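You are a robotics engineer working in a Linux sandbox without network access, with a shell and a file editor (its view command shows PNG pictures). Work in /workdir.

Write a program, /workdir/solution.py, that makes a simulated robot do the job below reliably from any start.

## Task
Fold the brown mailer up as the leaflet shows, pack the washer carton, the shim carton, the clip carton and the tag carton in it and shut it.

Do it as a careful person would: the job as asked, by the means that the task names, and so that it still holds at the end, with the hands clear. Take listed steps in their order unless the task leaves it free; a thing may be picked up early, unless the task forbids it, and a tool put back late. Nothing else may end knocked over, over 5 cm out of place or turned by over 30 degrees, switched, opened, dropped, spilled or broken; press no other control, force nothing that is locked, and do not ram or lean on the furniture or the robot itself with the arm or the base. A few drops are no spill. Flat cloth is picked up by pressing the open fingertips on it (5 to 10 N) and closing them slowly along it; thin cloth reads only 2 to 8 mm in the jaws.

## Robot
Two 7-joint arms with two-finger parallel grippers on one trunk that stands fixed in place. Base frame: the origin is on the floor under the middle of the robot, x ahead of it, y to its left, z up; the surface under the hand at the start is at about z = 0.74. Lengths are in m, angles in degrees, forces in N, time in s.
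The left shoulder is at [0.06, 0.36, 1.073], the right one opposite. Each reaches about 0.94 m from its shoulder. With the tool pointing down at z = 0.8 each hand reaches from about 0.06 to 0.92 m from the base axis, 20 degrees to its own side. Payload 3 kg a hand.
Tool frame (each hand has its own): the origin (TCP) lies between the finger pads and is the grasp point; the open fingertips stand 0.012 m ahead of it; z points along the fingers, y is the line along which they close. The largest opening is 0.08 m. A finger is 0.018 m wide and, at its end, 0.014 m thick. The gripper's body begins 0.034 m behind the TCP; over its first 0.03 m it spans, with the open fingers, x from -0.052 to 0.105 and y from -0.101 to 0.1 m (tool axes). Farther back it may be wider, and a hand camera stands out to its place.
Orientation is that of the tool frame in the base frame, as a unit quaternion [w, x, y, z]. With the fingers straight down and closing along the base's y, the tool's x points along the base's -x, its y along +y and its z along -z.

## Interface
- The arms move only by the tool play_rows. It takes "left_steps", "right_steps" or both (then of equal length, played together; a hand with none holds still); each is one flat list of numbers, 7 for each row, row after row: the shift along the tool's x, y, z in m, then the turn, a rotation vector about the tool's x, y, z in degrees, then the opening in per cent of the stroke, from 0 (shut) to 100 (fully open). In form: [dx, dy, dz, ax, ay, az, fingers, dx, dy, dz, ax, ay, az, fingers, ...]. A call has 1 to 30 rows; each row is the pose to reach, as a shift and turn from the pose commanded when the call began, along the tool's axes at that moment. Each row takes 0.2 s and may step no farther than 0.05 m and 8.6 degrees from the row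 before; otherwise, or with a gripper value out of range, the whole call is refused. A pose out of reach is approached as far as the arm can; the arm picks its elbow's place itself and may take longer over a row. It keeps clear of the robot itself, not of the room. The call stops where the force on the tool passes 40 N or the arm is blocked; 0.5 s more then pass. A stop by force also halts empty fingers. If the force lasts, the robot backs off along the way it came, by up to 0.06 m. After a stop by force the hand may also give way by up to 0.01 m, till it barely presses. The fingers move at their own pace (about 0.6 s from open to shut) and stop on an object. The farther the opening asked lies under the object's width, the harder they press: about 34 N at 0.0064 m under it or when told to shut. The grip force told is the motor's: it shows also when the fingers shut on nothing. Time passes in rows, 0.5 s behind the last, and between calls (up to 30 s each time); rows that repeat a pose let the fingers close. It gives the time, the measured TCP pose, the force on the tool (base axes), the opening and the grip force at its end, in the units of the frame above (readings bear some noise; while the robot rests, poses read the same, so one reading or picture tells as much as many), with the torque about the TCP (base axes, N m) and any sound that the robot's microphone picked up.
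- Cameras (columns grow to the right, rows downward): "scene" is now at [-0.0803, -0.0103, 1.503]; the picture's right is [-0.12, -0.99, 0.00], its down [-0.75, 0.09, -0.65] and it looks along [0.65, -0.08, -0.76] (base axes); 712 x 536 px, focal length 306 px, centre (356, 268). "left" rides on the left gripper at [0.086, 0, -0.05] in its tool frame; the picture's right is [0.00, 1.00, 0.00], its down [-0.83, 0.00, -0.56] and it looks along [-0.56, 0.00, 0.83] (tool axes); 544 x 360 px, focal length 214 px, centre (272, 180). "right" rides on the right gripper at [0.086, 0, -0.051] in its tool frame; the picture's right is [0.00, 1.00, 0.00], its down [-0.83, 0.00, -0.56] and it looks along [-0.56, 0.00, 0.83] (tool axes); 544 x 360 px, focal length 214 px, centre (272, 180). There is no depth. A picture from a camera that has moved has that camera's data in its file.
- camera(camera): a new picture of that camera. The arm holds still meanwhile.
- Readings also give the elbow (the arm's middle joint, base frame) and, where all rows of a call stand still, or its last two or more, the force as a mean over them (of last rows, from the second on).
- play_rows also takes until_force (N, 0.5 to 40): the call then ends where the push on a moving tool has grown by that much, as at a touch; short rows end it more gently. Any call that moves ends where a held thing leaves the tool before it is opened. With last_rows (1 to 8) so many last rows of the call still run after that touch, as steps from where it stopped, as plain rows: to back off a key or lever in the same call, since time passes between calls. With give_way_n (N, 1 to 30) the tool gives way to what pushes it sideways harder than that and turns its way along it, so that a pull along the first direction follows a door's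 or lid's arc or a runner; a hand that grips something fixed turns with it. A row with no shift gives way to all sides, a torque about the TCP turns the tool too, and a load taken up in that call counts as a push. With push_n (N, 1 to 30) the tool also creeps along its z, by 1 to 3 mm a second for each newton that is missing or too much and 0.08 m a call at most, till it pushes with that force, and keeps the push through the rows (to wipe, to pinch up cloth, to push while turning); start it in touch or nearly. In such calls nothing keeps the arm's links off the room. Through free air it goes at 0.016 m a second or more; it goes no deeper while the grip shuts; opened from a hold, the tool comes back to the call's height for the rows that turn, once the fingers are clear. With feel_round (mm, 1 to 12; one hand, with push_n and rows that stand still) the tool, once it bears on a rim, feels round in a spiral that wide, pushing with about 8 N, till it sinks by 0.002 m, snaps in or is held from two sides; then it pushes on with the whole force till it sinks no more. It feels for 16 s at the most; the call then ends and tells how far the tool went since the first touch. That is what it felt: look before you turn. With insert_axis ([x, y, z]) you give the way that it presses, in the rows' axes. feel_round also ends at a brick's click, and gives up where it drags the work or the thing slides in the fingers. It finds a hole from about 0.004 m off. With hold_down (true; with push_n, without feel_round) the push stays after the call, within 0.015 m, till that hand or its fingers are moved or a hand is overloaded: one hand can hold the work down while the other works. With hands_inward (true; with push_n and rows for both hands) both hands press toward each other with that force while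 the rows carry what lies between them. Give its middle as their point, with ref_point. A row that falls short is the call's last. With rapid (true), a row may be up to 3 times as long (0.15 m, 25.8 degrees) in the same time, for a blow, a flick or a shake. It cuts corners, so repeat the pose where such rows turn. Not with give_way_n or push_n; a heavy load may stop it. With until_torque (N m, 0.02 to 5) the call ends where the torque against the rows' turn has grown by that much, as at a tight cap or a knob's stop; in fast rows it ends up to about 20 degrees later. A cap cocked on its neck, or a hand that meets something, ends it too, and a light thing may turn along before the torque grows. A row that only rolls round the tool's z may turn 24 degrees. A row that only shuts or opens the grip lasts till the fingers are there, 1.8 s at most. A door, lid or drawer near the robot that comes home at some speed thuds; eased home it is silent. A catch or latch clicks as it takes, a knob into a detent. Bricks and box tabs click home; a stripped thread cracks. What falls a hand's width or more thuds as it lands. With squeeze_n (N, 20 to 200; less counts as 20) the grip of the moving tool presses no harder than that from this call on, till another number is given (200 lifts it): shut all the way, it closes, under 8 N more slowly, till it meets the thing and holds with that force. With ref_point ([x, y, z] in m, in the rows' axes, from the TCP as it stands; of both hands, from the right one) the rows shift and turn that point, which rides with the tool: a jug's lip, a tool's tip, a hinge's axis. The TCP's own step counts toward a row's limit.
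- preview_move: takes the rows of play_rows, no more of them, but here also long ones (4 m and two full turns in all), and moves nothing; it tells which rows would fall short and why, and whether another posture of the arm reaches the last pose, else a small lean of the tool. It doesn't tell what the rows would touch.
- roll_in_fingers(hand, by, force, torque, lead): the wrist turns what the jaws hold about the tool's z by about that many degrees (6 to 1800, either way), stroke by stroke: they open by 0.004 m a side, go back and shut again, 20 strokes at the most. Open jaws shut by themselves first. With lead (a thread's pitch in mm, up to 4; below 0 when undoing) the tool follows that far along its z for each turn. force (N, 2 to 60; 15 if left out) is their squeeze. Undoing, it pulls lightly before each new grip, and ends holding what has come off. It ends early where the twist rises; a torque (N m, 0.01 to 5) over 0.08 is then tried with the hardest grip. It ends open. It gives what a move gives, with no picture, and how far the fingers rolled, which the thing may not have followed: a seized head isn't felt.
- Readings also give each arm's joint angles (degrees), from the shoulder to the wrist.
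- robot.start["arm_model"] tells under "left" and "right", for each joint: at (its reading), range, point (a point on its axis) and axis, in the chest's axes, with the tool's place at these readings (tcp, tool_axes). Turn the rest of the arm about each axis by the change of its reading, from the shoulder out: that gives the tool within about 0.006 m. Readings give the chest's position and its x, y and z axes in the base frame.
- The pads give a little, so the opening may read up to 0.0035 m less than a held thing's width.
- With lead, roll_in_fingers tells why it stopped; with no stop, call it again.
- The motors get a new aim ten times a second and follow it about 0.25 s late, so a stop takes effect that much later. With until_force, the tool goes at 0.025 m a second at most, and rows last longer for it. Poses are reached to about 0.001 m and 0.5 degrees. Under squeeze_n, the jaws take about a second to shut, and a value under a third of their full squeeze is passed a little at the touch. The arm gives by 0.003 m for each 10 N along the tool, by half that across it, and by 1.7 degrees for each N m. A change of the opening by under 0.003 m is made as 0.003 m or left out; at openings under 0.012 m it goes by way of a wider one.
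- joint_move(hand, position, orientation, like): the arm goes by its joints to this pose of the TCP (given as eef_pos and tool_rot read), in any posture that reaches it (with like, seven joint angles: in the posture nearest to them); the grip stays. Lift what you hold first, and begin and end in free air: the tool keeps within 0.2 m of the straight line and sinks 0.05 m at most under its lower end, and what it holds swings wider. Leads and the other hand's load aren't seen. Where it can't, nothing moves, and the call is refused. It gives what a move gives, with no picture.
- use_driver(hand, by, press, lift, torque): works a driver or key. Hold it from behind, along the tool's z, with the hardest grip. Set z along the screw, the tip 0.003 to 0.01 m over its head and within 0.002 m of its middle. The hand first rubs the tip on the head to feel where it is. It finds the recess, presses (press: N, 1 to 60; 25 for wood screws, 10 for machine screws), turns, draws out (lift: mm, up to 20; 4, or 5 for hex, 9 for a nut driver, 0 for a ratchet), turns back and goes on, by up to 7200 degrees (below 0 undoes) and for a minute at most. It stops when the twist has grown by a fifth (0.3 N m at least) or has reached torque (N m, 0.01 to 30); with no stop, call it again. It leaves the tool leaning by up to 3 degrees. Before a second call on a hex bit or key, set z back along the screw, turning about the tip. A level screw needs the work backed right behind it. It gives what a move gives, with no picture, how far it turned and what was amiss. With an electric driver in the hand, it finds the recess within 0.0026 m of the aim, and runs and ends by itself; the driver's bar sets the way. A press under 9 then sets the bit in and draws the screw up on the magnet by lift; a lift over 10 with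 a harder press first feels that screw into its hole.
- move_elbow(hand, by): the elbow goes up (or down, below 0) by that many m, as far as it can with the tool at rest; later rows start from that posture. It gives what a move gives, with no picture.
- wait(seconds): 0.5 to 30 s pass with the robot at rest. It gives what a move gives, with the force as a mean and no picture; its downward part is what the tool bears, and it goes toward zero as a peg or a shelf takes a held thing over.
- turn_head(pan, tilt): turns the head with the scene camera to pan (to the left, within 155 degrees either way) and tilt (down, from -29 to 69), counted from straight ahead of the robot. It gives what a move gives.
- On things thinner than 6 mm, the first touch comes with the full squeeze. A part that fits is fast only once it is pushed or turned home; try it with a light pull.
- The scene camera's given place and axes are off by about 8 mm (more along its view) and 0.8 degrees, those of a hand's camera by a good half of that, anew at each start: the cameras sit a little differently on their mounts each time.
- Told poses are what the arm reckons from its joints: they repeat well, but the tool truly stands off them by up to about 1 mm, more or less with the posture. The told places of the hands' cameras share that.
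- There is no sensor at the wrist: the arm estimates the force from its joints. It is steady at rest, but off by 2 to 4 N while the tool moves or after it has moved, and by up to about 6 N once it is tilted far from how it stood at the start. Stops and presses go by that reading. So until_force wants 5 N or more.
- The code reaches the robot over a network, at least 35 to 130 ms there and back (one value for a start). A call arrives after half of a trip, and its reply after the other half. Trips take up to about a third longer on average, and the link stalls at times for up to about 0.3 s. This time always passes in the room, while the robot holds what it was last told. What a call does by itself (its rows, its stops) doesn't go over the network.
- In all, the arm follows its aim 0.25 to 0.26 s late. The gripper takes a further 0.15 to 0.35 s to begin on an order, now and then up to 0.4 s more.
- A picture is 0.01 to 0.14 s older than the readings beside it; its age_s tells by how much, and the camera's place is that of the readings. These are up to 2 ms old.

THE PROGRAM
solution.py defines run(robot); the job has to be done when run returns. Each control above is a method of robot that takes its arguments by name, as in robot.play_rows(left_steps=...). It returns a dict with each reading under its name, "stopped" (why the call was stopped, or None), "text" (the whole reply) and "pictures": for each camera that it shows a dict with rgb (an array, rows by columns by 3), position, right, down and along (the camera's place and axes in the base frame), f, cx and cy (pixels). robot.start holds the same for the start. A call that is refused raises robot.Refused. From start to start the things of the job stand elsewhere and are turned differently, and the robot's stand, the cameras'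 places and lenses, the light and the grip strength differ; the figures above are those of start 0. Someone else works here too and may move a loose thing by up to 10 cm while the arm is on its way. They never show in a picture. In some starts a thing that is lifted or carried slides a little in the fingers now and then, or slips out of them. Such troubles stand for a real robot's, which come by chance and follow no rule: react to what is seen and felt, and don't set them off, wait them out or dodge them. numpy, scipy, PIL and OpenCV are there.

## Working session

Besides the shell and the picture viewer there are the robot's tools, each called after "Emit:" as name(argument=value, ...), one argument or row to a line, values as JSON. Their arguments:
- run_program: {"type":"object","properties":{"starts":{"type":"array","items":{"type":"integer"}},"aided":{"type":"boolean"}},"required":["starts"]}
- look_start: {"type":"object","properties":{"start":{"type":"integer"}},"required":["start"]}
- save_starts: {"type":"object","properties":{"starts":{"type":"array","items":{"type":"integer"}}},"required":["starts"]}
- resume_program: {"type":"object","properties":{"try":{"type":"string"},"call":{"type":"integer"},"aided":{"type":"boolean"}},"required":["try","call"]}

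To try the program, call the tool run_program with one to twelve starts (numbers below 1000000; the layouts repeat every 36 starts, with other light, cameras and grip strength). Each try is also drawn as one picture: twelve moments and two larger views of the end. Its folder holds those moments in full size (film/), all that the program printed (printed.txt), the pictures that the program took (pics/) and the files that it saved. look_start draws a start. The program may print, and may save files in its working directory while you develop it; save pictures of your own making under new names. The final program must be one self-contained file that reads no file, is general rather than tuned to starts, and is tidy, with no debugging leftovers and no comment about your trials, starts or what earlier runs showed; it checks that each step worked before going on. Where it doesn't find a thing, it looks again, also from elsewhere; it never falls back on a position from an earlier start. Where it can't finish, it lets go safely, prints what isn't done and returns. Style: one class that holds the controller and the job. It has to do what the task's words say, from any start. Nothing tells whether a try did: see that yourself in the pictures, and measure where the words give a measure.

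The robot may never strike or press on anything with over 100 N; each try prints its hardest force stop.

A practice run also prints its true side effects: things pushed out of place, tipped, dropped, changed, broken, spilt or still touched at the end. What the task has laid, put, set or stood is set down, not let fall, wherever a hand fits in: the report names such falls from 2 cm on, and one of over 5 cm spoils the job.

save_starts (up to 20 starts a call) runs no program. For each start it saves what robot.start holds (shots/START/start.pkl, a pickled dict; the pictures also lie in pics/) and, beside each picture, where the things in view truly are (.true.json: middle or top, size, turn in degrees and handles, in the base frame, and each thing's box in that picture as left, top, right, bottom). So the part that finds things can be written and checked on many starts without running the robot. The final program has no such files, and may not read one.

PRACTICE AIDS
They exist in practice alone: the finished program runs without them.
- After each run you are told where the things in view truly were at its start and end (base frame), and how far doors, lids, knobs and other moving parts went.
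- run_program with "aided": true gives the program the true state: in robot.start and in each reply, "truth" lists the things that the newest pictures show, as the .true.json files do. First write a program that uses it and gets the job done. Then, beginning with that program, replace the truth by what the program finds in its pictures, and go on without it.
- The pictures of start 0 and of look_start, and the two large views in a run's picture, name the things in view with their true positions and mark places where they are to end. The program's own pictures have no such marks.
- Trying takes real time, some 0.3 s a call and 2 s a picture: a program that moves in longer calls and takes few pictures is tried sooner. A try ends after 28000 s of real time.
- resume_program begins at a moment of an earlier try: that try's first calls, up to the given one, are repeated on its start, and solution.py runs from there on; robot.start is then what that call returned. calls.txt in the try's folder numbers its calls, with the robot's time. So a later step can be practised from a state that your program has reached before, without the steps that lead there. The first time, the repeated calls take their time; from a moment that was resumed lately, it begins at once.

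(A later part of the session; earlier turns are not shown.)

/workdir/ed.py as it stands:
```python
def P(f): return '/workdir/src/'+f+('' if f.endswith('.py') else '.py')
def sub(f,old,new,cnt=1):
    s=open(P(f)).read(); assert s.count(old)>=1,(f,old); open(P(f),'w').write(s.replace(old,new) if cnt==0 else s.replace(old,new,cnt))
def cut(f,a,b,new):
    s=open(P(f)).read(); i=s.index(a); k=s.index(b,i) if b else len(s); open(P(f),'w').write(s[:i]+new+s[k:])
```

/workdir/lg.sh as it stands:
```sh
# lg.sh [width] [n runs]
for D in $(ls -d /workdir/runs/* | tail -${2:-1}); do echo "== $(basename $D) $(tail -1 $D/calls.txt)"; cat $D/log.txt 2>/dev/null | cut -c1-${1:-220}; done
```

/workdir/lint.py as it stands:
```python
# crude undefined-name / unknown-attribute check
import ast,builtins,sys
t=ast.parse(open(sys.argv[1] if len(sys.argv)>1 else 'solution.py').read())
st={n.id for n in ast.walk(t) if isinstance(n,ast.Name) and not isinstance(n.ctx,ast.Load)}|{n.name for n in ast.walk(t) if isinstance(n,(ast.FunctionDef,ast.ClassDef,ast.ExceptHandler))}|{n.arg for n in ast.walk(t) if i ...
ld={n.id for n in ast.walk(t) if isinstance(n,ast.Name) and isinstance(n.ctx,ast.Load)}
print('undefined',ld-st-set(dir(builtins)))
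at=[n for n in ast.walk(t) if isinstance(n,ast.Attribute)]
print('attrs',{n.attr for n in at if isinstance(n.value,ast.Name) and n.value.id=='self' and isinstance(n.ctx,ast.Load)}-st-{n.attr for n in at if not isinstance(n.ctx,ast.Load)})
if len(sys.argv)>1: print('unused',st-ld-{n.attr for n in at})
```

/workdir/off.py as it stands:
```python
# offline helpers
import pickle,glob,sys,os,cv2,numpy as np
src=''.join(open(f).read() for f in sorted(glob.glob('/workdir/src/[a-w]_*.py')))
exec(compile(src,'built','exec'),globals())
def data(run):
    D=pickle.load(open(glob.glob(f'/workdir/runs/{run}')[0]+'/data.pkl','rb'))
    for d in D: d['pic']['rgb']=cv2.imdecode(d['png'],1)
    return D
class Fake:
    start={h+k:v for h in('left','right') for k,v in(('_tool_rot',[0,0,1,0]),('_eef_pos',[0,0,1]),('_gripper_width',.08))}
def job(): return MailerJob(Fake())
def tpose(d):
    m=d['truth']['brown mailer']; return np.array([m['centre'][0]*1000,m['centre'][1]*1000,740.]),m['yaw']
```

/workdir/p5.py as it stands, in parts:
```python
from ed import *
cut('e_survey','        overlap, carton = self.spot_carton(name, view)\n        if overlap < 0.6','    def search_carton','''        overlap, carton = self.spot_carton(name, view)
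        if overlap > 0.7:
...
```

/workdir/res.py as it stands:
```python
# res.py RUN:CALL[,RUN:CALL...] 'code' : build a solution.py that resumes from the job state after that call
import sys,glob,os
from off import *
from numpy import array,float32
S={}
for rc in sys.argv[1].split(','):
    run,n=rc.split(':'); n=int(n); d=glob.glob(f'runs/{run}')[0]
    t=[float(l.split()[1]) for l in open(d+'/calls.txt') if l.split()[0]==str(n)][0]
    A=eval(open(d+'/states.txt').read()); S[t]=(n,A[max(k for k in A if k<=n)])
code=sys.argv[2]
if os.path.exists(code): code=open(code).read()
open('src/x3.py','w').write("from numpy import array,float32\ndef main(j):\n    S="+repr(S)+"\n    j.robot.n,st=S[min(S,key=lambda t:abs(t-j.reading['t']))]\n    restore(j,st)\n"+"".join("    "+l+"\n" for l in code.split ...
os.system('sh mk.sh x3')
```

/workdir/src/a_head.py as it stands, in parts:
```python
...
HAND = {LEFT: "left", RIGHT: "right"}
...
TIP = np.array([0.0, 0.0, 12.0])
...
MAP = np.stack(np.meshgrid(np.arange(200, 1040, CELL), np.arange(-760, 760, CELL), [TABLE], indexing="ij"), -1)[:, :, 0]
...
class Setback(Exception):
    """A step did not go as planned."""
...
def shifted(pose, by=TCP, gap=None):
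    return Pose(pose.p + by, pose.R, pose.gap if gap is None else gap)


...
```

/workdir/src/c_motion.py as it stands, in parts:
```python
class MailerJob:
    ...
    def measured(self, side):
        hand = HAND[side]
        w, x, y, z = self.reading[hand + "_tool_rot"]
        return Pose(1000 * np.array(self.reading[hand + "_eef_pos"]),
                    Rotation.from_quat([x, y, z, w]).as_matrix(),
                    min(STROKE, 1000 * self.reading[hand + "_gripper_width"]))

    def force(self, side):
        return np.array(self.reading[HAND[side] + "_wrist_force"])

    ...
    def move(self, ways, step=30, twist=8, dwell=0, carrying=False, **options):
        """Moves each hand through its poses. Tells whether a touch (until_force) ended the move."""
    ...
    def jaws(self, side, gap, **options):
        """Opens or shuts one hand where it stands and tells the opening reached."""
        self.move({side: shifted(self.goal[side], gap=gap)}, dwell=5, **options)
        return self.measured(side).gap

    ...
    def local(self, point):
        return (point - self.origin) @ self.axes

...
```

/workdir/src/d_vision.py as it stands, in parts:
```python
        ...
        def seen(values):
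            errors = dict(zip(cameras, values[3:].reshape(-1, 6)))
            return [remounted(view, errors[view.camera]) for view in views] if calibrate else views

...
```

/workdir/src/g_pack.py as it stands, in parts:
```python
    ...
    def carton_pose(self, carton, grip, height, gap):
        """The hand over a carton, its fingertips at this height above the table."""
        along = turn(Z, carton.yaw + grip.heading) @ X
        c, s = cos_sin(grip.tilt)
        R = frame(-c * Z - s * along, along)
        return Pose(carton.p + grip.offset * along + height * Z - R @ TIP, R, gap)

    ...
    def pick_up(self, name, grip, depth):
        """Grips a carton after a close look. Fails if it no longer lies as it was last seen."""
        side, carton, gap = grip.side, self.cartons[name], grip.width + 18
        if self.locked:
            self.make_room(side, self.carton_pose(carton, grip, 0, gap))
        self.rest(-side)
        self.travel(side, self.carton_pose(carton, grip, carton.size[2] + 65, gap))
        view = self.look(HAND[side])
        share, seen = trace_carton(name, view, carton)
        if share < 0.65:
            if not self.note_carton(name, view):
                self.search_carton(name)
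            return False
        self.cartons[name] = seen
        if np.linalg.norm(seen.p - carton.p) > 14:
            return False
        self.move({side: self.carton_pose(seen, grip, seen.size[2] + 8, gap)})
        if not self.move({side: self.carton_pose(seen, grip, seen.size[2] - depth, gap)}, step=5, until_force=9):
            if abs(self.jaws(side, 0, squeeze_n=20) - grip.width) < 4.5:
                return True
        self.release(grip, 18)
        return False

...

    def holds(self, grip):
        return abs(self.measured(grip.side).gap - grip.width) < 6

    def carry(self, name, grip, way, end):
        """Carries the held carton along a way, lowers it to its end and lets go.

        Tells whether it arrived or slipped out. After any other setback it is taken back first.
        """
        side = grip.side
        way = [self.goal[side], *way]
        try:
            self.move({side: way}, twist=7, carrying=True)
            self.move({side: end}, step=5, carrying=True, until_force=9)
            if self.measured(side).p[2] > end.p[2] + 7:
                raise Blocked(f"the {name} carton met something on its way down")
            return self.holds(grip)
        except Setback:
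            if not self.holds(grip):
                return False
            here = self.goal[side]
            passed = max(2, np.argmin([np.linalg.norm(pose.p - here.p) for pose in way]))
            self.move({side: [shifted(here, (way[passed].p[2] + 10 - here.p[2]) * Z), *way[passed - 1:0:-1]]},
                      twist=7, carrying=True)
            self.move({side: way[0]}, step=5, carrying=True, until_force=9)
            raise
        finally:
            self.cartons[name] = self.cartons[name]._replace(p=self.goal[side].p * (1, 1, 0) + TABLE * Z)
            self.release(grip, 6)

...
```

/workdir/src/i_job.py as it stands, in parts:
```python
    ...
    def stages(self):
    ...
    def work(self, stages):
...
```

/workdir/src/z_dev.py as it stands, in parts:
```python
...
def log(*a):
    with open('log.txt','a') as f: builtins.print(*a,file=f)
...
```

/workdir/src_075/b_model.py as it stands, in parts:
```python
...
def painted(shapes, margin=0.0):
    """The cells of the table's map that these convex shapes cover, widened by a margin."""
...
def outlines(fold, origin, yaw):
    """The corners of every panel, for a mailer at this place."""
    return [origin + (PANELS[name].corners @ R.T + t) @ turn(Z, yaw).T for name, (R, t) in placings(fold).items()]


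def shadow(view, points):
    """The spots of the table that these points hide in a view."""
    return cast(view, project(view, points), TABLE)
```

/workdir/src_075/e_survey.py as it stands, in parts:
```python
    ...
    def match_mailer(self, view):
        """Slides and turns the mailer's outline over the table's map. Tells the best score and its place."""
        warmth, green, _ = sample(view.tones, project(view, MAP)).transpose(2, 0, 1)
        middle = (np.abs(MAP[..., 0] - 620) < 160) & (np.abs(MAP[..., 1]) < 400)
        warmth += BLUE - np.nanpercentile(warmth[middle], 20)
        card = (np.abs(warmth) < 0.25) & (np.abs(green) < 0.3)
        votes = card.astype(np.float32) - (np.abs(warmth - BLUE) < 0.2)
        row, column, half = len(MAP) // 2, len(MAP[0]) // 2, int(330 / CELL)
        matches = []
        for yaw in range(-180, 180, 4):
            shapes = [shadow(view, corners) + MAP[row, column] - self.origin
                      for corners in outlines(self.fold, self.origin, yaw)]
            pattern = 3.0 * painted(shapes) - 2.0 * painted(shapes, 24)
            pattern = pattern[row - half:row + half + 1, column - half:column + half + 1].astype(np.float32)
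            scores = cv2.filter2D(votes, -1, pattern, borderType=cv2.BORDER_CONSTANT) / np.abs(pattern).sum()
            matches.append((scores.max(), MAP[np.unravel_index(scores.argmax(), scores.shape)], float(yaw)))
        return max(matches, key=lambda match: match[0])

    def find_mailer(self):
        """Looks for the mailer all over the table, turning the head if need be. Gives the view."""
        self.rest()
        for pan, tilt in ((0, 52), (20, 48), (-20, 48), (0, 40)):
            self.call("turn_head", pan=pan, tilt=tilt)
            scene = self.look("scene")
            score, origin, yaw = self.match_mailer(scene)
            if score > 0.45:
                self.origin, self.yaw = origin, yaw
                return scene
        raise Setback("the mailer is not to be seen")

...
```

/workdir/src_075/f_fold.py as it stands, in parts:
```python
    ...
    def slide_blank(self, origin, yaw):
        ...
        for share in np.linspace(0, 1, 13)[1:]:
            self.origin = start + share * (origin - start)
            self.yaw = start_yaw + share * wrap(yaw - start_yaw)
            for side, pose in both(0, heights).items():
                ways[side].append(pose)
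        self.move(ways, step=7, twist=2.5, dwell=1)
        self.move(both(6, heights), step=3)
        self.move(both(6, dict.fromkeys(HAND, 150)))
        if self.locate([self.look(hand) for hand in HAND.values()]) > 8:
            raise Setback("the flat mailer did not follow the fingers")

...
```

```bash
cd /workdir && cat > p8.py <<'EOF'
from ed import *
cut('e_survey','        matches = []\n','    def find_mailer','''        yaws = range(-180, 180, 4) if self.edge is None else self.yaw + np.arange(-72, 73, 4)
        lids = {self.fold["lid"], 55, 90} if self.fold["wing-"] > 80 else {self.fold["lid"]}
        matches = []
        for yaw, lid in product(yaws, lids):
            shapes = [shadow(view, corners) + MAP[row, column] - self.origin
                      for corners in outlines({**self.fold, "lid": lid}, self.origin, yaw)]
            pattern = 3.0 * painted(shapes) - 2.0 * painted(shapes, 24)
            pattern = pattern[row - half:row + half + 1, column - half:column + half + 1].astype(np.float32)
            scores = cv2.filter2D(votes, -1, pattern, borderType=cv2.BORDER_CONSTANT) / np.abs(pattern).sum()
            matches.append((scores.max(), MAP[np.unravel_index(scores.argmax(), scores.shape)], float(yaw)))
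        return max(matches, key=lambda match: match[0])

''')
sub('f_fold','for hand in HAND.values()]) > 8:','for hand in HAND.values()]) > 15:')
cut('g_pack','        if not self.move({side: self.carton_pose(seen, grip, seen.size[2] - depth','    def holds(','''        if self.move({side: self.carton_pose(seen, grip, seen.size[2] - depth, gap)}, step=5, until_force=9):
            self.move({side: shifted(self.goal[side], 75 * Z)})
        elif abs(self.jaws(side, 0, squeeze_n=20) - grip.width) < 4.5:
            return True
        else:
            self.release(side, gap)
        return False

    def release(self, side, gap):
        self.jaws(side, gap, squeeze_n=200)
        self.move({side: shifted(self.goal[side], 75 * Z)})

''')
sub('g_pack','''    def holds(self, grip):
        return abs(self.measured(grip.side).gap - grip.width) < 6
''','''    def holds(self, grip):
        return abs(self.jaws(grip.side, 0) - grip.width) < 6
''')
sub('g_pack','            self.release(grip, 6)','            self.release(side, grip.width + 6)')
EOF
python3 p8.py; cat > r1.txt <<'EOF'
j.k=14
def rl(tag,h): log(tag,[(HAND[s][0],np.round(j.force(s)@j.axes).astype(int).tolist(),np.round(j.local(j.measured(s).p+j.measured(s).R@TIP),1).tolist()) for s in HAND])
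j.rl=rl; j.verbose=('clamp','shut_lid','stand_lid')
j.work(j.stages()[14:])
EOF
python3 res.py 076_start109:404 r1.txt; python3 lint.py
```

```text
undefined set()
attrs set()
```

Emit:
resume_program(
  try="076_start109",
  call=404,
  aided=true,
)

```text
start 109: the program ran to its end; ended at 873 s after 44 calls; force stops 0; side effects: none; picture: runs/077_start109/film.png
truly, at the start (base frame, m): brown mailer middle [0.471, -0.068, 0.741], turned -81.0 degrees; washer carton middle [0.541, 0.258, 0.749], turned -9.0 degrees; brown mailer inside top [0.475, -0.067, 0.743], turned -81.0 degrees; shim carton middle [0.729, 0.132, 0.749], turned 34.0 degrees; clip carton middle [0.507, -0.363, 0.749], turned 49.0 degrees; tag carton middle [0.604, -0.283, 0.749], turned 141.0 degrees; brown mailer right wall top middle [0.497, -0.231, 0.741], turned to 0.0 degrees (shut 90.0, open 0.0); brown mailer right inner wall middle [0.503, -0.264, 0.741], turned to 0.0 degrees (shut 90.0, open 0.0); brown mailer right outer wall middle [0.492, -0.196, 0.741], turned to -0.0 degrees (shut 90.0, open 0.0); brown mailer right back ear middle [0.578, -0.174, 0.741], turned to 0.0 degrees (shut 90.0, open 0.0); brown mailer right front ear middle [0.402, -0.201, 0.741], turned to -0.0 degrees (shut 90.0, open 0.0); brown mailer left inner wall middle [0.44, 0.129, 0.741], turned to 0.0 degrees (shut 90.0, open 0.0); brown mailer left wall top middle [0.446, 0.095, 0.741], turned to 0.0 degrees (shut 90.0, open 0.0); brown mailer left outer wall middle [0.451, 0.061, 0.741], turned to -0.0 degrees (shut 90.0, open 0.0); brown mailer left back ear middle [0.541, 0.066, 0.741], turned to 0.0 degrees (shut 90.0, open 0.0); brown mailer right lid wing middle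 [0.667, -0.149, 0.741], turned to 0.0 degrees (shut 90.0, open 0.0)
truly, at the end (base frame, m): knurled nut middle [0.488, -0.465, 0.749], turned -90.0 degrees; thick washer middle [0.488, -0.535, 0.744], turned -90.0 degrees; clamp strap middle [0.563, -0.5, 0.746], turned -90.0 degrees; brown mailer right wall top middle [0.442, -0.127, 0.805], turned to 87.3 degrees (shut 90.0, open 0.0); brown mailer right outer wall middle [0.442, -0.13, 0.773], turned to 89.6 degrees (shut 90.0, open 0.0); brown mailer right inner wall middle [0.442, -0.123, 0.774], turned to 92.1 degrees (shut 90.0, open 0.0); brown mailer right lid wing middle [0.443, -0.115, 0.78], turned to 98.9 degrees (shut 90.0, open 0.0); heel block middle [0.648, -0.47, 0.75], turned -90.0 degrees; tee bolt middle [0.648, -0.535, 0.776], turned -90.0 degrees; brown mailer left wall top middle [0.443, 0.064, 0.805], turned to 84.6 degrees (shut 90.0, open 0.0); die holder middle [0.443, -0.71, 0.749], turned -90.0 degrees; brown mailer left outer wall middle [0.443, 0.067, 0.773], turned to 89.6 degrees (shut 90.0, open 0.0); brown mailer left inner wall middle [0.443, 0.06, 0.774], turned to 94.7 degrees (shut 90.0, open 0.0); brown mailer left lid wing middle [0.444, 0.051, 0.78], turned to 100.6 degrees (shut 90.0, open 0.0); brown mailer lid middle [0.444, -0.032, 0.803], turned to 91.5 degrees (shut 90.0, open 0.0)
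truly, parts that move: brown mailer right wall top turns from 90 (shut) to 0 (open) degrees: 0 at the start, 0 to 99 on the way, 87.3 at the end; brown mailer right inner wall turns from 90 (shut) to 0 (open) degrees: 0 at the start, 0 to 119.7 on the way, 92.1 at the end; brown mailer right outer wall turns from 90 (shut) to 0 (open) degrees: -0 at the start, -0 to 90.4 on the way, 89.6 at the end; brown mailer right back ear turns from 90 (shut) to 0 (open) degrees: 0 at the start, -66.5 to 155.2 on the way, 89.5 at the end; brown mailer right front ear turns from 90 (shut) to 0 (open) degrees: -0 at the start, -0 to 152.5 on the way, 89.5 at the end; brown mailer left inner wall turns from 90 (shut) to 0 (open) degrees: 0 at the start, 0 to 119.5 on the way, 94.7 at the end; brown mailer left wall top turns from 90 (shut) to 0 (open) degrees: 0 at the start, 0 to 99.3 on the way, 84.6 at the end; brown mailer left outer wall turns from 90 (shut) to 0 (open) degrees: -0 at the start, -0.5 to 90.4 on the way, 89.6 at the end
```

```bash
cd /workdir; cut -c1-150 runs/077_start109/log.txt
```

```text
   locate 0.8 bare/agree 0/444 err[-0.1, 1.8] -0.2
   read lid=-20/-22
     #412 [('l', [2, 0, 3], [-99.7, 9.1, 74.1]), ('r', [3, 1, 1], [224.7, 31.2, 170.4])]
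     #413 [('l', [2, 1, 4], [-99.7, 9.5, 66.0]), ('r', [3, 1, 1], [224.6, 31.2, 170.4])]
     #414 [('l', [2, -1, 9], [-99.9, 9.7, 65.0]), ('r', [3, 1, 1], [224.6, 31.1, 170.4])]
     #415 [('l', [1, -3, 15], [-99.9, 9.9, 64.7]), ('r', [3, 0, 1], [224.6, 30.9, 170.5])]
     #416 [('l', [1, -4, 18], [-100.0, 10.1, 64.6]), ('r', [3, 1, 1], [224.6, 30.9, 170.5])]
803 #416 clamp[-1]->None | m[0, -2, 1] 0 t0 bw=90 fw=90 lfe=90 liw=95 llw=101 low=90 lwt=85 l=-21 rlw=99 tf=64
     #419 [('l', [1, -1, 17], [-100.1, 10.3, 64.0]), ('r', [-1, 0, 2], [19.7, 135.5, 161.5])]
     #421 [('l', [1, -1, 17], [-100.0, 10.3, 64.0]), ('r', [-1, 2, 2], [20.4, 24.5, 158.6])]
     #422 [('l', [1, 0, 16], [-100.0, 10.4, 63.9]), ('r', [0, 0, 0], [20.5, 98.5, 268.0])]
818 #422 stand_lid[1]->None | m[0, -2, 1] 0 t0 bw=91 fw=90 lfe=90 liw=95 llw=101 low=90 lwt=85 l=5 rlw=99 tf=64
   read lid=8/5
     #426 [('l', [1, -1, 15], [-100.0, 10.4, 63.9]), ('r', [0, 0, 2], [-19.7, 28.5, 169.1])]
     #427 [('l', [1, 0, 15], [-100.0, 10.4, 63.9]), ('r', [1, -1, 3], [-19.5, -25.4, 127.3])]
     #428 [('l', [1, 2, 14], [-99.9, 10.7, 64.2]), ('r', [-1, -2, 4], [-19.8, -33.7, 85.7])]
     #429 [('l', [0, 1, 14], [-100.2, 10.6, 63.9]), ('r', [1, -3, 7], [-19.3, -35.3, 74.9])]
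     #430 [('l', [0, 1, 14], [-100.2, 10.7, 63.9]), ('r', [0, -3, 3], [-19.3, -34.4, 68.9])]
     #431 [('l', [1, 0, 13], [-100.1, 10.5, 63.2]), ('r', [2, -4, 2], [-19.1, -32.3, 66.7])]
     #432 [('l', [0, 0, 13], [-100.0, 10.7, 63.1]), ('r', [1, -1, 3], [-19.1, -31.3, 64.7])]
     #433 [('l', [0, 0, 12], [-100.0, 10.7, 63.1]), ('r', [2, -2, 9], [-19.1, -31.3, 64.5])]
     #435 [('l', [0, 0, 12], [-100.0, 10.7, 63.1]), ('r', [-1, -1, -1], [-19.2, -30.8, 161.7])]
850 #435 shut_lid[1]->None | m[1, 2, 1] 1 t0 bw=90 fw=90 liw=95 llw=101 low=90 lwt=85 l=92 rlw=99 rwt=87 tf=88
   locate 4.2 bare/agree 0/594 err[-1.1, 0.8] -0.7
   read lid=86/92
   read lid=89/92
STAGE 14 True #444
The mailer is packed and shut.
```

```bash
cd /workdir && cat > r1.txt <<'EOF'
j.k=14
plan=[2,3,5]; cnt=[0]; mv=j.move
def move(*a,**k):
    r=mv(*a,**k)
    if sys._getframe(1).f_code.co_name=='shut_lid' and plan:
        cnt[0]+=1
        if cnt[0]==plan[0]: plan.pop(0); cnt[0]=0; raise Setback('injected')
    return r
j.move=move
j.work(j.stages()[14:])
EOF
python3 res.py 076_start109:404 r1.txt
```

```text
(no output)
```

Emit:
resume_program(
  try="076_start109",
  call=404,
  aided=true,
)

```text
start 109: the program ran to its end; ended at 926 s after 82 calls; force stops 0; side effects: none; picture: runs/078_start109/film.png
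truly, at the start (base frame, m): brown mailer middle [0.471, -0.068, 0.741], turned -81.0 degrees; washer carton middle [0.541, 0.258, 0.749], turned -9.0 degrees; brown mailer inside top [0.475, -0.067, 0.743], turned -81.0 degrees; shim carton middle [0.729, 0.132, 0.749], turned 34.0 degrees; clip carton middle [0.507, -0.363, 0.749], turned 49.0 degrees; tag carton middle [0.604, -0.283, 0.749], turned 141.0 degrees; brown mailer right wall top middle [0.497, -0.231, 0.741], turned to 0.0 degrees (shut 90.0, open 0.0); brown mailer right inner wall middle [0.503, -0.264, 0.741], turned to 0.0 degrees (shut 90.0, open 0.0); brown mailer right outer wall middle [0.492, -0.196, 0.741], turned to -0.0 degrees (shut 90.0, open 0.0); brown mailer right back ear middle [0.578, -0.174, 0.741], turned to 0.0 degrees (shut 90.0, open 0.0); brown mailer right front ear middle [0.402, -0.201, 0.741], turned to -0.0 degrees (shut 90.0, open 0.0); brown mailer left inner wall middle [0.44, 0.129, 0.741], turned to 0.0 degrees (shut 90.0, open 0.0); brown mailer left wall top middle [0.446, 0.095, 0.741], turned to 0.0 degrees (shut 90.0, open 0.0); brown mailer left outer wall middle [0.451, 0.061, 0.741], turned to -0.0 degrees (shut 90.0, open 0.0); brown mailer left back ear middle [0.541, 0.066, 0.741], turned to 0.0 degrees (shut 90.0, open 0.0); brown mailer right lid wing middle [0.667, -0.149, 0.741], turned to 0.0 degrees (shut 90.0, open 0.0)
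truly, at the end (base frame, m): tag carton middle [0.417, -0.065, 0.752], turned 89.0 degrees; knurled nut middle [0.488, -0.465, 0.749], turned -90.0 degrees; thick washer middle [0.488, -0.535, 0.744], turned -90.0 degrees; clamp strap middle [0.563, -0.5, 0.746], turned -90.0 degrees; brown mailer right wall top middle [0.438, -0.126, 0.805], turned to 87.3 degrees (shut 90.0, open 0.0); brown mailer right lid wing middle [0.434, -0.114, 0.802], turned to 98.9 degrees (shut 90.0, open 0.0); brown mailer right outer wall middle [0.438, -0.129, 0.773], turned to 89.6 degrees (shut 90.0, open 0.0); heel block middle [0.648, -0.47, 0.75], turned -90.0 degrees; tee bolt middle [0.648, -0.535, 0.776], turned -90.0 degrees; brown mailer left wall top middle [0.441, 0.065, 0.805], turned to 84.6 degrees (shut 90.0, open 0.0); brown mailer left lid wing middle [0.437, 0.052, 0.803], turned to 100.7 degrees (shut 90.0, open 0.0); die holder middle [0.443, -0.71, 0.749], turned -90.0 degrees; brown mailer left outer wall middle [0.441, 0.068, 0.773], turned to 89.6 degrees (shut 90.0, open 0.0); brown mailer lid middle [0.444, -0.031, 0.824], turned to 69.9 degrees (shut 90.0, open 0.0); brown mailer tuck flap middle [0.387, -0.03, 0.815], turned to 102.7 degrees (shut 90.0, open 0.0); brown mailer left inner wall middle [0.441, 0.061, 0.774], turned to 94.7 degrees (shut 90.0, open 0.0)
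truly, parts that move: brown mailer right wall top turns from 90 (shut) to 0 (open) degrees: 0 at the start, 0 to 87.4 on the way, 87.3 at the end; brown mailer right inner wall turns from 90 (shut) to 0 (open) degrees: 0 at the start, 0 to 92 on the way, 92 at the end; brown mailer right outer wall turns from 90 (shut) to 0 (open) degrees: -0 at the start, -0 to 89.6 on the way, 89.6 at the end; brown mailer right back ear turns from 90 (shut) to 0 (open) degrees: 0 at the start, 0 to 0 on the way, 0 at the end; brown mailer right front ear turns from 90 (shut) to 0 (open) degrees: -0 at the start, -0 to -0 on the way, -0 at the end; brown mailer left inner wall turns from 90 (shut) to 0 (open) degrees: 0 at the start, 0 to 94.7 on the way, 94.7 at the end; brown mailer left wall top turns from 90 (shut) to 0 (open) degrees: 0 at the start, 0 to 84.6 on the way, 84.6 at the end; brown mailer left outer wall turns from 90 (shut) to 0 (open) degrees: -0 at the start, -0 to 90.3 on the way, 89.6 at the end
```

```bash
cd /workdir && sh lg.sh 150
```

```text
== 078_start109 486 925.5 s joint_move
   locate 0.8 bare/agree 0/438 err[-0.0, 1.9] -0.2
   read lid=-20/-21
802 #416 clamp[-1]->None | m[0, -2, 1] 0 t0 bw=90 fw=90 lfe=90 liw=95 llw=101 low=90 lwt=85 l=-21 rlw=99 tf=64
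818 #422 stand_lid[1]->None | m[0, -2, 1] 0 t0 bw=91 fw=90 lfe=90 liw=95 llw=101 low=90 lwt=85 l=5 rlw=99 tf=64
   read lid=8/5
Setback: injected ['closing', 'shut_lid', 'move']
   match 0.74
   locate 7.7 bare/agree 0/423 err[0.1, 1.4] -0.1
855 #442 recover[]->None | m[0, -1, 1] 0 t0 liw=95 llw=101 low=90 lwt=85 l=13 riw=92 rlw=99 row=90 rwt=87 tf=65
   locate 1.5 bare/agree 0/455 err[-0.3, 0.3] -0.3
   read lid=14/13
873 #454 clamp[-1]->None | m[0, 0, 1] 0 t0 bw=91 fw=90 liw=95 llw=101 low=90 lwt=85 l=13 rlw=99 rwt=87 tf=65
Setback: injected ['closing', 'shut_lid', 'move']
   note #459 withdraw: {'stopped in row 1 (right hand)': 'the held thing left the tool'}
   match 0.93
   locate 2.0 bare/agree 0/445 err[-0.8, 0.7] -0.5
910 #474 recover[]->None | m[1, -1, 1] 0 t0 bw=90 fw=90 liw=95 llw=101 low=90 lwt=85 l=70 rlw=99 row=90 rwt=87 tf=103
   locate 0.1 bare/agree 0/447 err[-0.8, 0.8] -0.4
   read lid=72/70
   read lid=93/70
STAGE 14 True #482
The mailer is packed and shut.
```

```bash
cd /workdir && ls src && wc -l src/* && cat mk.sh && cat src/h_shut* src/i_job*
```

```text
a_head.py
b_model.py
c_motion.py
d_vision.py
e_survey.py
f_fold.py
g_pack.py
h_shut.py
i_job.py
x0.py
x1.py
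x2.py
x3.py
z_dev.py
  123 src/a_head.py
  240 src/b_model.py
  157 src/c_motion.py
  121 src/d_vision.py
  143 src/e_survey.py
  250 src/f_fold.py
  214 src/g_pack.py
  135 src/h_shut.py
  199 src/i_job.py
    5 src/x0.py
   17 src/x1.py
    1 src/x2.py
   23 src/x3.py
  105 src/z_dev.py
 1733 total
# sh mk.sh x0 = final build; any other xN = dev build
cd /workdir/src
if [ $1 = x0 ]; then python3 - <<'PY'
import glob,re
parts=[open(f).read().strip('\n') for f in sorted(glob.glob('[a-w]_*.py'))+['x0.py']]
s=parts[0]
for p in parts[1:]: s+=('\n\n' if p.startswith(' ') else '\n\n\n')+p
open('../solution.py','w').write(s+'\n')
PY
else cat [a-w]_*.py | sed 's/^        if agreeing < 24/        self.bare = np.sum(blue(inside)), agreeing\n&/' | cat - z_dev.py $1.py > ../solution.py; fi
python3 -c "import ast;ast.parse(open('/workdir/solution.py').read())"
    # ------------------------------------------------------------------ flaps and lid

    @property
    def lean(self):
        """The lid's angle from +v: 90 upright, 180 shut."""
        return 90 + self.fold["lid"]

    def wall_grip(self, side, gap, w=30.0, out=0.0):
        return self.at((side * (94.5 + out), -30, w), -Z, -Y, gap)

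    def hold_wall(self, side):
        """Steadies the box by one of its double side walls."""
        self.lift_clear(side)
        self.swing(side, self.wall_grip(side, 34, 230, 90), "down")
        self.move({side: [self.wall_grip(side, 34, 110), self.wall_grip(side, 34)]}, step=20)
        self.jaws(side, 0)
        self.check_pinch(side, "side wall", 7, 13)

    def leave_wall(self, side):
        self.jaws(side, 30)
        self.move({side: [self.wall_grip(side, 30, 100), self.wall_grip(side, 30, 140, 160)]}, step=25)

    def slide_box(self, place):
        """Draws the box by a side wall to a place, and turns it square to the table."""
        side = LEFT if place[1] > self.origin[1] else RIGHT
        self.rest(-side)
        self.hold_wall(side)
        self.origin, self.yaw = place, -90.0
        self.move({side: self.wall_grip(side, 0)}, step=10, twist=3, dwell=1)
        self.leave_wall(side)
        self.size_up()

    def fold_tuck(self, side):
        """Pinches the tuck flap from the side and bends it so far that it stays springy."""
        c, s = cos_sin(25)

        def pose(angle, gap, out=0.0):
            along = ray(self.lean + angle)
            z = -side * c * X - s * along
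            return self.at(on_lid(self.lean, side * 64, LID) + 36 * along - out * z, z, along, gap, TCP)

        now = self.fold["tuck"]
        self.lift_clear(side)
        self.swing(side, pose(now, 60, 90), "flap")
        self.move({side: [pose(now, 60, 60), pose(now, 60)]}, step=20)
        self.jaws(side, 0)
        self.check_pinch(side, "tuck flap")
        self.move({side: [pose(angle, 0) for angle in np.linspace(now, 115, 9)[1:]]}, twist=5, dwell=20)
        self.move({side: [pose(angle, 0) for angle in (100, 85, 70)]})
        self.jaws(side, 30)
        self.move({side: [pose(70, 30, 90), shifted(pose(70, 30, 90), self.axes @ (side * 70 * X))]}, step=25)
        self.fold["tuck"] = 65.0

    def fold_wing(self, side):
        """Sweeps a wing of the lid in and squeezes it against the lid, so that it springs back to square."""
        c, s = cos_sin(10)
        along = ray(self.lean)

        def pose(u, front, gap):
            return self.at(on_lid(self.lean, side * u, 50, front - gap / 2), -side * c * X - s * along, along, gap)

        self.swing(side, pose(220, -20, 40), "flap")
        self.move({side: [pose(170, -28, 40), pose(125, -28, 40)]}, step=20)
        sweep = ((125, 15, 40), (121, 28, 44), (111, 37, 52), (99, 42, 56), (87, 43, 56), (72, 38, 50), (58, 28, 38))
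        self.move({side: [pose(*stage) for stage in sweep]}, step=7, dwell=1)
        self.move({side: pose(58, 7.5, 9)}, step=3, dwell=3)
        self.wait(6)
        self.move({side: [pose(58, 24, 30), pose(125, 24, 30), pose(215, 24, 30)]}, step=12)
        self.fold[part("wing", side)] = 98.0

    def clamp(self, side):
        """Holds the box down by two fingertips on the outer edge of a side wall."""
        def pose(u, w):
            return self.at((side * u, 10, w), inward(side, 40), side * X, 60)

        self.lift_clear(side)
        self.swing(side, pose(180, 170), "clamp")
        self.move({side: [pose(150, 130), pose(100, 80), pose(100, 74)]}, step=20, dwell=2)
        unloaded = self.force(side)[2]
        for w in (66, 63, 61, 59, 57, 55):
            self.move({side: pose(100, w)}, step=4, dwell=2)
            if self.force(side)[2] - unloaded > 13:
                return
        raise Setback("the side wall was not felt under the clamping hand")

    def stand_lid(self, side):
        """Pushes the lid past upright from behind, so that it then stands about upright."""
        def pose(lean, back=0.0, up=0.0):
            return self.at(on_lid(lean, side * 20, 104, -SKIN) + (0, 9 + back, up), -Z, -Y, 0)

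        self.lift_clear(side)
        self.swing(side, pose(self.lean, 30, 110), "down")
        self.move({side: pose(self.lean, 30)}, step=25)
        self.move({side: [pose(lean) for lean in np.linspace(self.lean, 116, 6)]}, step=10, dwell=18)
        self.move({side: [pose(100), pose(85, 10), pose(85, 20, 100)]}, step=15)
        self.fold["lid"] = 5.0

    def shut_lid(self, side):
        """Takes lid and tuck flap in the fork of the open jaws, steers the flap in and presses the lid home."""
        gap = 40.0

        def pose(lean, slant, along, out=0.0, back=0.0):
            tip = on_lid(lean, -side * 20, along, -SKIN - back) + gap / 2 * ray(slant + 90) + out * ray(slant)
            return self.at(tip, -ray(slant), side * X, gap)

        def fork(lean, slant, tuck, **clearance):
            (c, s), (c_tuck, s_tuck) = cos_sin(lean - slant), cos_sin(tuck)
            return pose(lean, slant, LID - gap * s + (SKIN + (gap * c - SKIN) * c_tuck) / s_tuck, **clearance)

        start = min(self.lean, 140)
        slant = min(start - 18, 105)
        self.swing(side, fork(start, slant, 90, out=110), "across")
        self.move({side: [fork(start, slant, 90, out=50, back=4), fork(start, slant, 90, out=10, back=4),
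                          fork(start, slant, 95, back=1)]}, step=10)
        self.move({side: [fork(*stage) for stage in ((105, 82, 92), (120, 94, 92), (135, 104, 96))
                          if stage[0] > start + 3]}, step=10)
        self.move({side: [fork(*stage) for stage in ((141, 108, 106), (146, 110, 114), (151, 110, 114),
                                                     (156, 110, 113), (161, 110, 108))]}, step=4)
        self.move({side: [pose(*stage) for stage in ((165, 100, 76), (170, 90, 76), (175, 90, 74))]}, step=5)
        for lean, along in ((178, 72), (180, 70), (182, 70), (184, 70)):
            self.move({side: pose(lean, 90, along)}, step=4, dwell=2)
            if self.force(side)[2] > 22:
                break
        self.wait(6)
        self.move({side: pose(184, 90, 70, out=100)}, step=12)
        self.fold.update({"lid": 90.0, "tuck": 90.0})

    def is_shut(self):
        """Whether a close look from the side shows the lid down and the tuck flap inside."""
        self.move({RIGHT: [self.flank(RIGHT, 200, -10, 100, STROKE), self.flank(RIGHT, 150, -10, 45, STROKE)]})
        views = [self.look("right")]
        self.move({RIGHT: self.flank(RIGHT, 225, 30, 170, STROKE)})
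        if self.read_folds(views, {"lid": range(60, 94)}) < 87:
            return False
        return all(self.edge_evidence(views, {**self.fold, "tuck": angle}, ["tuck"]) < 9 for angle in range(0, 50, 4))

    # ------------------------------------------------------------------ the stages of the job
    # Each stage looks first, does what is missing, and tells whether it has been seen to be complete.

    def bring_blank(self):
        """Clears the way and slides the blank to where its front wall hangs over the table's edge."""
        self.survey()
        target = np.array([self.edge + 90, self.bench, TABLE])
        room = painted([[target + (v, u, 0) for u in (-wide, wide) for v in (-150, deep)]
                        for wide, deep in ((345, -55), (300, 175), (160, 245), (110, 330))], 6)
        swept = []
        for share in np.linspace(0, 1, 16):
            origin, yaw = self.origin + share * (target - self.origin), self.yaw + share * wrap(-90 - self.yaw)
            swept += outlines(FLAT, origin, yaw)
            swept.append(origin + np.array([(u, v, 0) for u in (-195, 195) for v in (-90, 90)]) @ turn(Z, yaw).T)
        self.clear_away(painted(swept, 8), room)
        self.rest()
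        self.slide_blank(target, -90.0)
        self.clear_away(room, room)
        return True

    def front_wall(self):
        """Folds the front wall well past upright and keeps hold of it."""
        if not self.hold and self.fold["front"] < 25:
            self.fold["front"] = 0.0
            self.size_up()
            if abs(self.origin[0] - self.edge - 90) > 6 or abs(wrap(self.yaw + 90)) > 3:
                self.bring_blank()
                return False
            self.fork_front()
        self.hold_front(LEFT)
        self.turn_front(126)
        self.wait(8)
        self.check_pinch(LEFT, "front wall")
        return True

    def back_wall(self):
        self.hold_front(LEFT)
        self.turn_front(80)
        if self.fold["back"] < 25:
            self.raise_back()
        else:
            self.carry_to(self.edge + 90)
            back = self.read_folds(self.size_up(RIGHT), {"back": range(0, 98, 3), "lid": range(-33, 7, 3)})
            if not 25 < back < 80:
                return back >= 80
            self.take_wing()
        self.crease_back()
        return False

    def ears(self, side):
        self.hold_front(-side)
        self.turn_front(90)
        views = self.size_up(side)
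        pending = [end for end, name in ((1, "back ear"), (-1, "front ear"))
                   if self.read_folds(views, {part(name, side): range(-60, 120, 3)}) < 78]
        for end in pending:
            self.fold_ear(side, end)
        self.sounds = ""
        return not pending

    def side_wall(self, side):
        self.hold_front(-side)
        self.turn_front(90)
        if self.fold[part("side", side)] < 30:
            self.raise_side(side)
            self.check_pinch(-side, "front wall")
        if self.read_folds([self.inspect(side), self.look("scene")], {part("side", side): range(0, 95, 3)}) < 30:
            return False
        self.roll_side(side)
        if not self.lock_side(side):
            return False
        self.fold["back"] = 90.0
        self.locked += ["front", "back", part("side", side), part("rim", side)]
        return True

    def free_box(self):
        """Lets go of the erected box and measures it and its lid. Gives the views."""
        self.let_go_front()
        views = self.size_up()
        self.read_folds(views, {"lid": np.arange(-50, 93, 1.5)})
        return views

    def stand_back(self):
        self.free_box()
        self.rest()
        return True

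    def packing(self, name):
        """Lays a carton in the box, where they lie in two rows of two."""
        u, v, offset = SLOTS[self.slot % len(SLOTS)]
        grip = self.carton_grip(name, 0, offset)
        if self.boxed(name):
            self.search_carton(name)
        elif self.far(name) or grip.tilt or self.under_hand(name, grip, 12, grip.width / 2 + 24) > 1:
            box = painted([self.world([(u, v, 0) for u in (-230, 230) for v in (-110, 500)])])
            self.park(name, box, box)
        else:
            self.stow(name, grip, u, v)
        if not self.boxed(name):
            return False
        del self.cartons[name]
        self.slot += 1
        return True

    def centred_box(self):
        """Measures the box, first bringing it back before the robot if it has strayed. Gives the views."""
        views, place = self.free_box(), np.array([self.edge + 95, self.bench, TABLE])
        if np.linalg.norm(self.origin - place) < 30 and abs(wrap(self.yaw + 90)) < 6:
            return views
        self.slide_box(place)
        return self.free_box()

    def tuck_flap(self):
        if self.read_folds(self.centred_box(), {"tuck": range(-15, 120, 3)}) > 48:
            return True
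        self.hold_wall(LEFT)
        self.fold_tuck(RIGHT)
        self.leave_wall(LEFT)
        return False

    def wings(self):
        views = self.centred_box()
        for side in (RIGHT, LEFT):
            if self.read_folds(views, {part("wing", side): range(-15, 125, 3)}) < 84:
                self.hold_wall(-side)
                self.fold_wing(side)
                self.leave_wall(-side)
                return False
        return True

    def closing(self):
        self.centred_box()
        if self.fold["lid"] > 70 and self.is_shut():
            return True
        self.clamp(LEFT)
        if self.fold["lid"] < -3:
            self.stand_lid(RIGHT)
            self.read_folds([self.inspect(RIGHT)], {"lid": np.arange(-30, 40, 1.5)})
        self.shut_lid(RIGHT)
        self.move({LEFT: shifted(self.goal[LEFT], self.axes @ (-40, 0, 60))})
        return False

    # ------------------------------------------------------------------ the job

    def recover(self):
        """Gets the hands free after a setback and finds the mailer anew."""
        for side in HAND:
            if not self.hold or side != self.hold[0]:
                self.withdraw(side)
        if self.hold:
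            with suppress(Setback):
                self.turn_front(self.fold["front"])
                self.size_up(-self.hold[0])
                return
            self.let_go_front()
        self.find_mailer()
        if self.fold["front"] > 25:
            self.size_up()

    def persist(self, stage):
        """Repeats a stage till it is complete. Tells whether it got so far."""
        upset = False
        for _ in range(9):
            try:
                if upset:
                    self.recover()
                upset = False
                if stage():
                    return True
            except Setback as setback:
                print("Setback:", setback)
                upset = True
        return False

    def stages(self):
        return [
            ("bringing the blank to the table's edge", self.bring_blank),
            ("folding up the front wall", self.front_wall),
            ("folding up the back wall", self.back_wall),
            ("folding in the right ears", partial(self.ears, RIGHT)),
            ("locking the right side wall", partial(self.side_wall, RIGHT)),
            ("folding in the left ears", partial(self.ears, LEFT)),
            ("locking the left side wall", partial(self.side_wall, LEFT)),
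            ("letting go of the box", self.stand_back),
            *((f"packing the {name} carton", partial(self.packing, name)) for name in HUES),
            ("folding the tuck flap", self.tuck_flap),
            ("folding the lid's wings", self.wings),
            ("shutting the lid", self.closing)]

    def work(self, stages):
        while stages and self.persist(stages[0][1]):
            del stages[0]
        for side in HAND:
            with suppress(Setback):
                if stages:
                    self.withdraw(side)
                self.rest(side)
        print("Not done: " + "; ".join(name for name, _ in stages) if stages else "The mailer is packed and shut.")
```

```bash
cd /workdir && cat r1.txt && cat res.py && cat src/a_head* && cat src/x0*
```

```text
j.k=14
plan=[2,3,5]; cnt=[0]; mv=j.move
def move(*a,**k):
    r=mv(*a,**k)
    if sys._getframe(1).f_code.co_name=='shut_lid' and plan:
        cnt[0]+=1
        if cnt[0]==plan[0]: plan.pop(0); cnt[0]=0; raise Setback('injected')
    return r
j.move=move
j.work(j.stages()[14:])
# res.py RUN:CALL[,RUN:CALL...] 'code' : build a solution.py that resumes from the job state after that call
import sys,glob,os
from off import *
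from numpy import array,float32
S={}
for rc in sys.argv[1].split(','):
    run,n=rc.split(':'); n=int(n); d=glob.glob(f'runs/{run}')[0]
    t=[float(l.split()[1]) for l in open(d+'/calls.txt') if l.split()[0]==str(n)][0]
    A=eval(open(d+'/states.txt').read()); S[t]=(n,A[max(k for k in A if k<=n)])
code=sys.argv[2]
if os.path.exists(code): code=open(code).read()
open('src/x3.py','w').write("from numpy import array,float32\ndef main(j):\n    S="+repr(S)+"\n    j.robot.n,st=S[min(S,key=lambda t:abs(t-j.reading['t']))]\n    restore(j,st)\n"+"".join("    "+l+"\n" for l in code.split("\n")))
os.system('sh mk.sh x3')
"""Folds a roll-end mailer from its flat blank, packs four cartons in it and shuts it.

Lengths are in mm and angles in degrees. The mailer's frame has its origin on the table under
the middle of the floor panel, u to the right, v toward the lid and w up. A side is +1 for the
right hand and the right half of the mailer, -1 for the left.
"""
from collections import namedtuple
from contextlib import suppress
from functools import partial
from itertools import product

import cv2
import numpy as np
from scipy.optimize import least_squares, minimize
from scipy.spatial.transform import Rotation

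Pose = namedtuple("Pose", "p R gap")
Panel = namedtuple("Panel", "parent pivot axis corners outward")
View = namedtuple("View", "camera eye axes focal centre tones")
Carton = namedtuple("Carton", "p yaw size")
Grip = namedtuple("Grip", "side heading offset tilt width")

LEFT, RIGHT = -1, 1
HAND = {LEFT: "left", RIGHT: "right"}
X, Y, Z = np.eye(3)
TABLE = 740.0
STROKE = 80.0
TIP = np.array([0.0, 0.0, 12.0])
TCP = np.zeros(3)
SHOULDER = np.array([60.0, 360.0, 1073.0])
REACH = 780.0
LENS = np.array([86.0, 0.0, -50.0])

# How far off a hand camera's and the head camera's mount may be: three shifts, three turns.
CAMERAS = ("scene", "left", "right")
MOUNT_SPREAD = ([4, 4, 8, 0.5, 0.5, 0.5], [8, 8, 20, 0.8, 0.8, 0.8])

# Tones are log(red / blue) and log(green^2 / (red blue)), counted from those of the card.
BLUE = -0.69
WHITE = (-0.35, -0.08)
EDGE_WEIGHTS = np.array([4.0, 2.0, 6.0])
# A carton's colour: the span of directions from white in those two tones, and the least distance.
HUES = {"washer": (-14, 8, 0.55), "shim": (70, 130, 0.3), "clip": (-62, -20, 0.35), "tag": (23, 55, 0.55)}

# The table's map: rows run ahead, columns to the left.
CELL = 4.0
MAP = np.stack(np.meshgrid(np.arange(200, 1040, CELL), np.arange(-760, 760, CELL), [TABLE], indexing="ij"), -1)[:, :, 0]

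# The mailer: half the card's thickness, half the floor's depth, wall height, lid length.
SKIN, FLOOR, WALL, LID = 1.5, 59.0, 63.0, 115.0
# Each carton's place in the box: the hand's u and v, and how far the carton juts out toward the lid.
SLOTS = ((-35, 8, 13), (-35, -26, 4), (35, 8, 13), (35, -26, 4))
LABEL = np.array([53.0, 25.0, 18.0])
STANCES = np.array([[62.0, 36.0, 18.0], [62.0, 18.0, 36.0]])

# Joint angles that choose the arm's posture for each kind of work; both arms read alike.
POSTURE = {
    "rest": [-3, -22, 5, 152, 2, 48, 2],
    "down": [25, 15, 4, 125, 0, 45, 28],
    "across": [35, 20, 4, 125, 0, 40, -52],
    "fork": [45, 28, 5, 142, -118, 42, 75],
    "flank": [2, 25, 2, 125, 85, 70, 22],
    "flap": [5, 32, 2, 115, 80, 68, 45],
    "wall": [35, 17, 6, 149, -6, 15, -43],
    "clamp": [23, 19, 4, 140, 88, 34, -145],
}


class Setback(Exception):
    """A step did not go as planned."""


class Blocked(Setback):
    """A carried thing met something on its way down."""


def unit(vector):
    return np.asarray(vector, float) / np.linalg.norm(vector)


def cos_sin(angle):
    return np.cos(np.radians(angle)), np.sin(np.radians(angle))


def ray(angle):
    """The direction in the mailer's v-w plane that is raised from +v by this angle."""
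    return np.array([0.0, *cos_sin(angle)])


def turn(axis, angle):
    return Rotation.from_rotvec(np.radians(angle) * np.asarray(axis, float)).as_matrix()


def wrap(angle, period=360.0):
    return (angle + period / 2) % period - period / 2


def frame(z, x):
    """The tool axes with this z and with x as near to the given one as can be."""
    z = unit(z)
    x = unit(x - z * np.dot(x, z))
    return np.column_stack([x, np.cross(z, x), z])


def inward(side, tilt):
    """The direction that points down and, by the tilt, toward the mailer's middle from a side."""
    c, s = cos_sin(tilt)
    return np.array([-side * s, 0.0, -c])


def span(side, points):
    """The level distance of points from an arm's shoulder."""
    return np.linalg.norm((points - SHOULDER * (1, -side, 1))[..., :2], axis=-1)


def shifted(pose, by=TCP, gap=None):
    return Pose(pose.p + by, pose.R, pose.gap if gap is None else gap)


def on_lid(lean, u, along, inside=0.0):
    """A point given along and under the lid of the erected box, the lid at this angle from +v."""
    return np.array([u, FLOOR, WALL + SKIN]) + along * ray(lean) + inside * ray(lean + 90)



def run(robot):
    job = MailerJob(robot)
    job.work(job.stages())
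```

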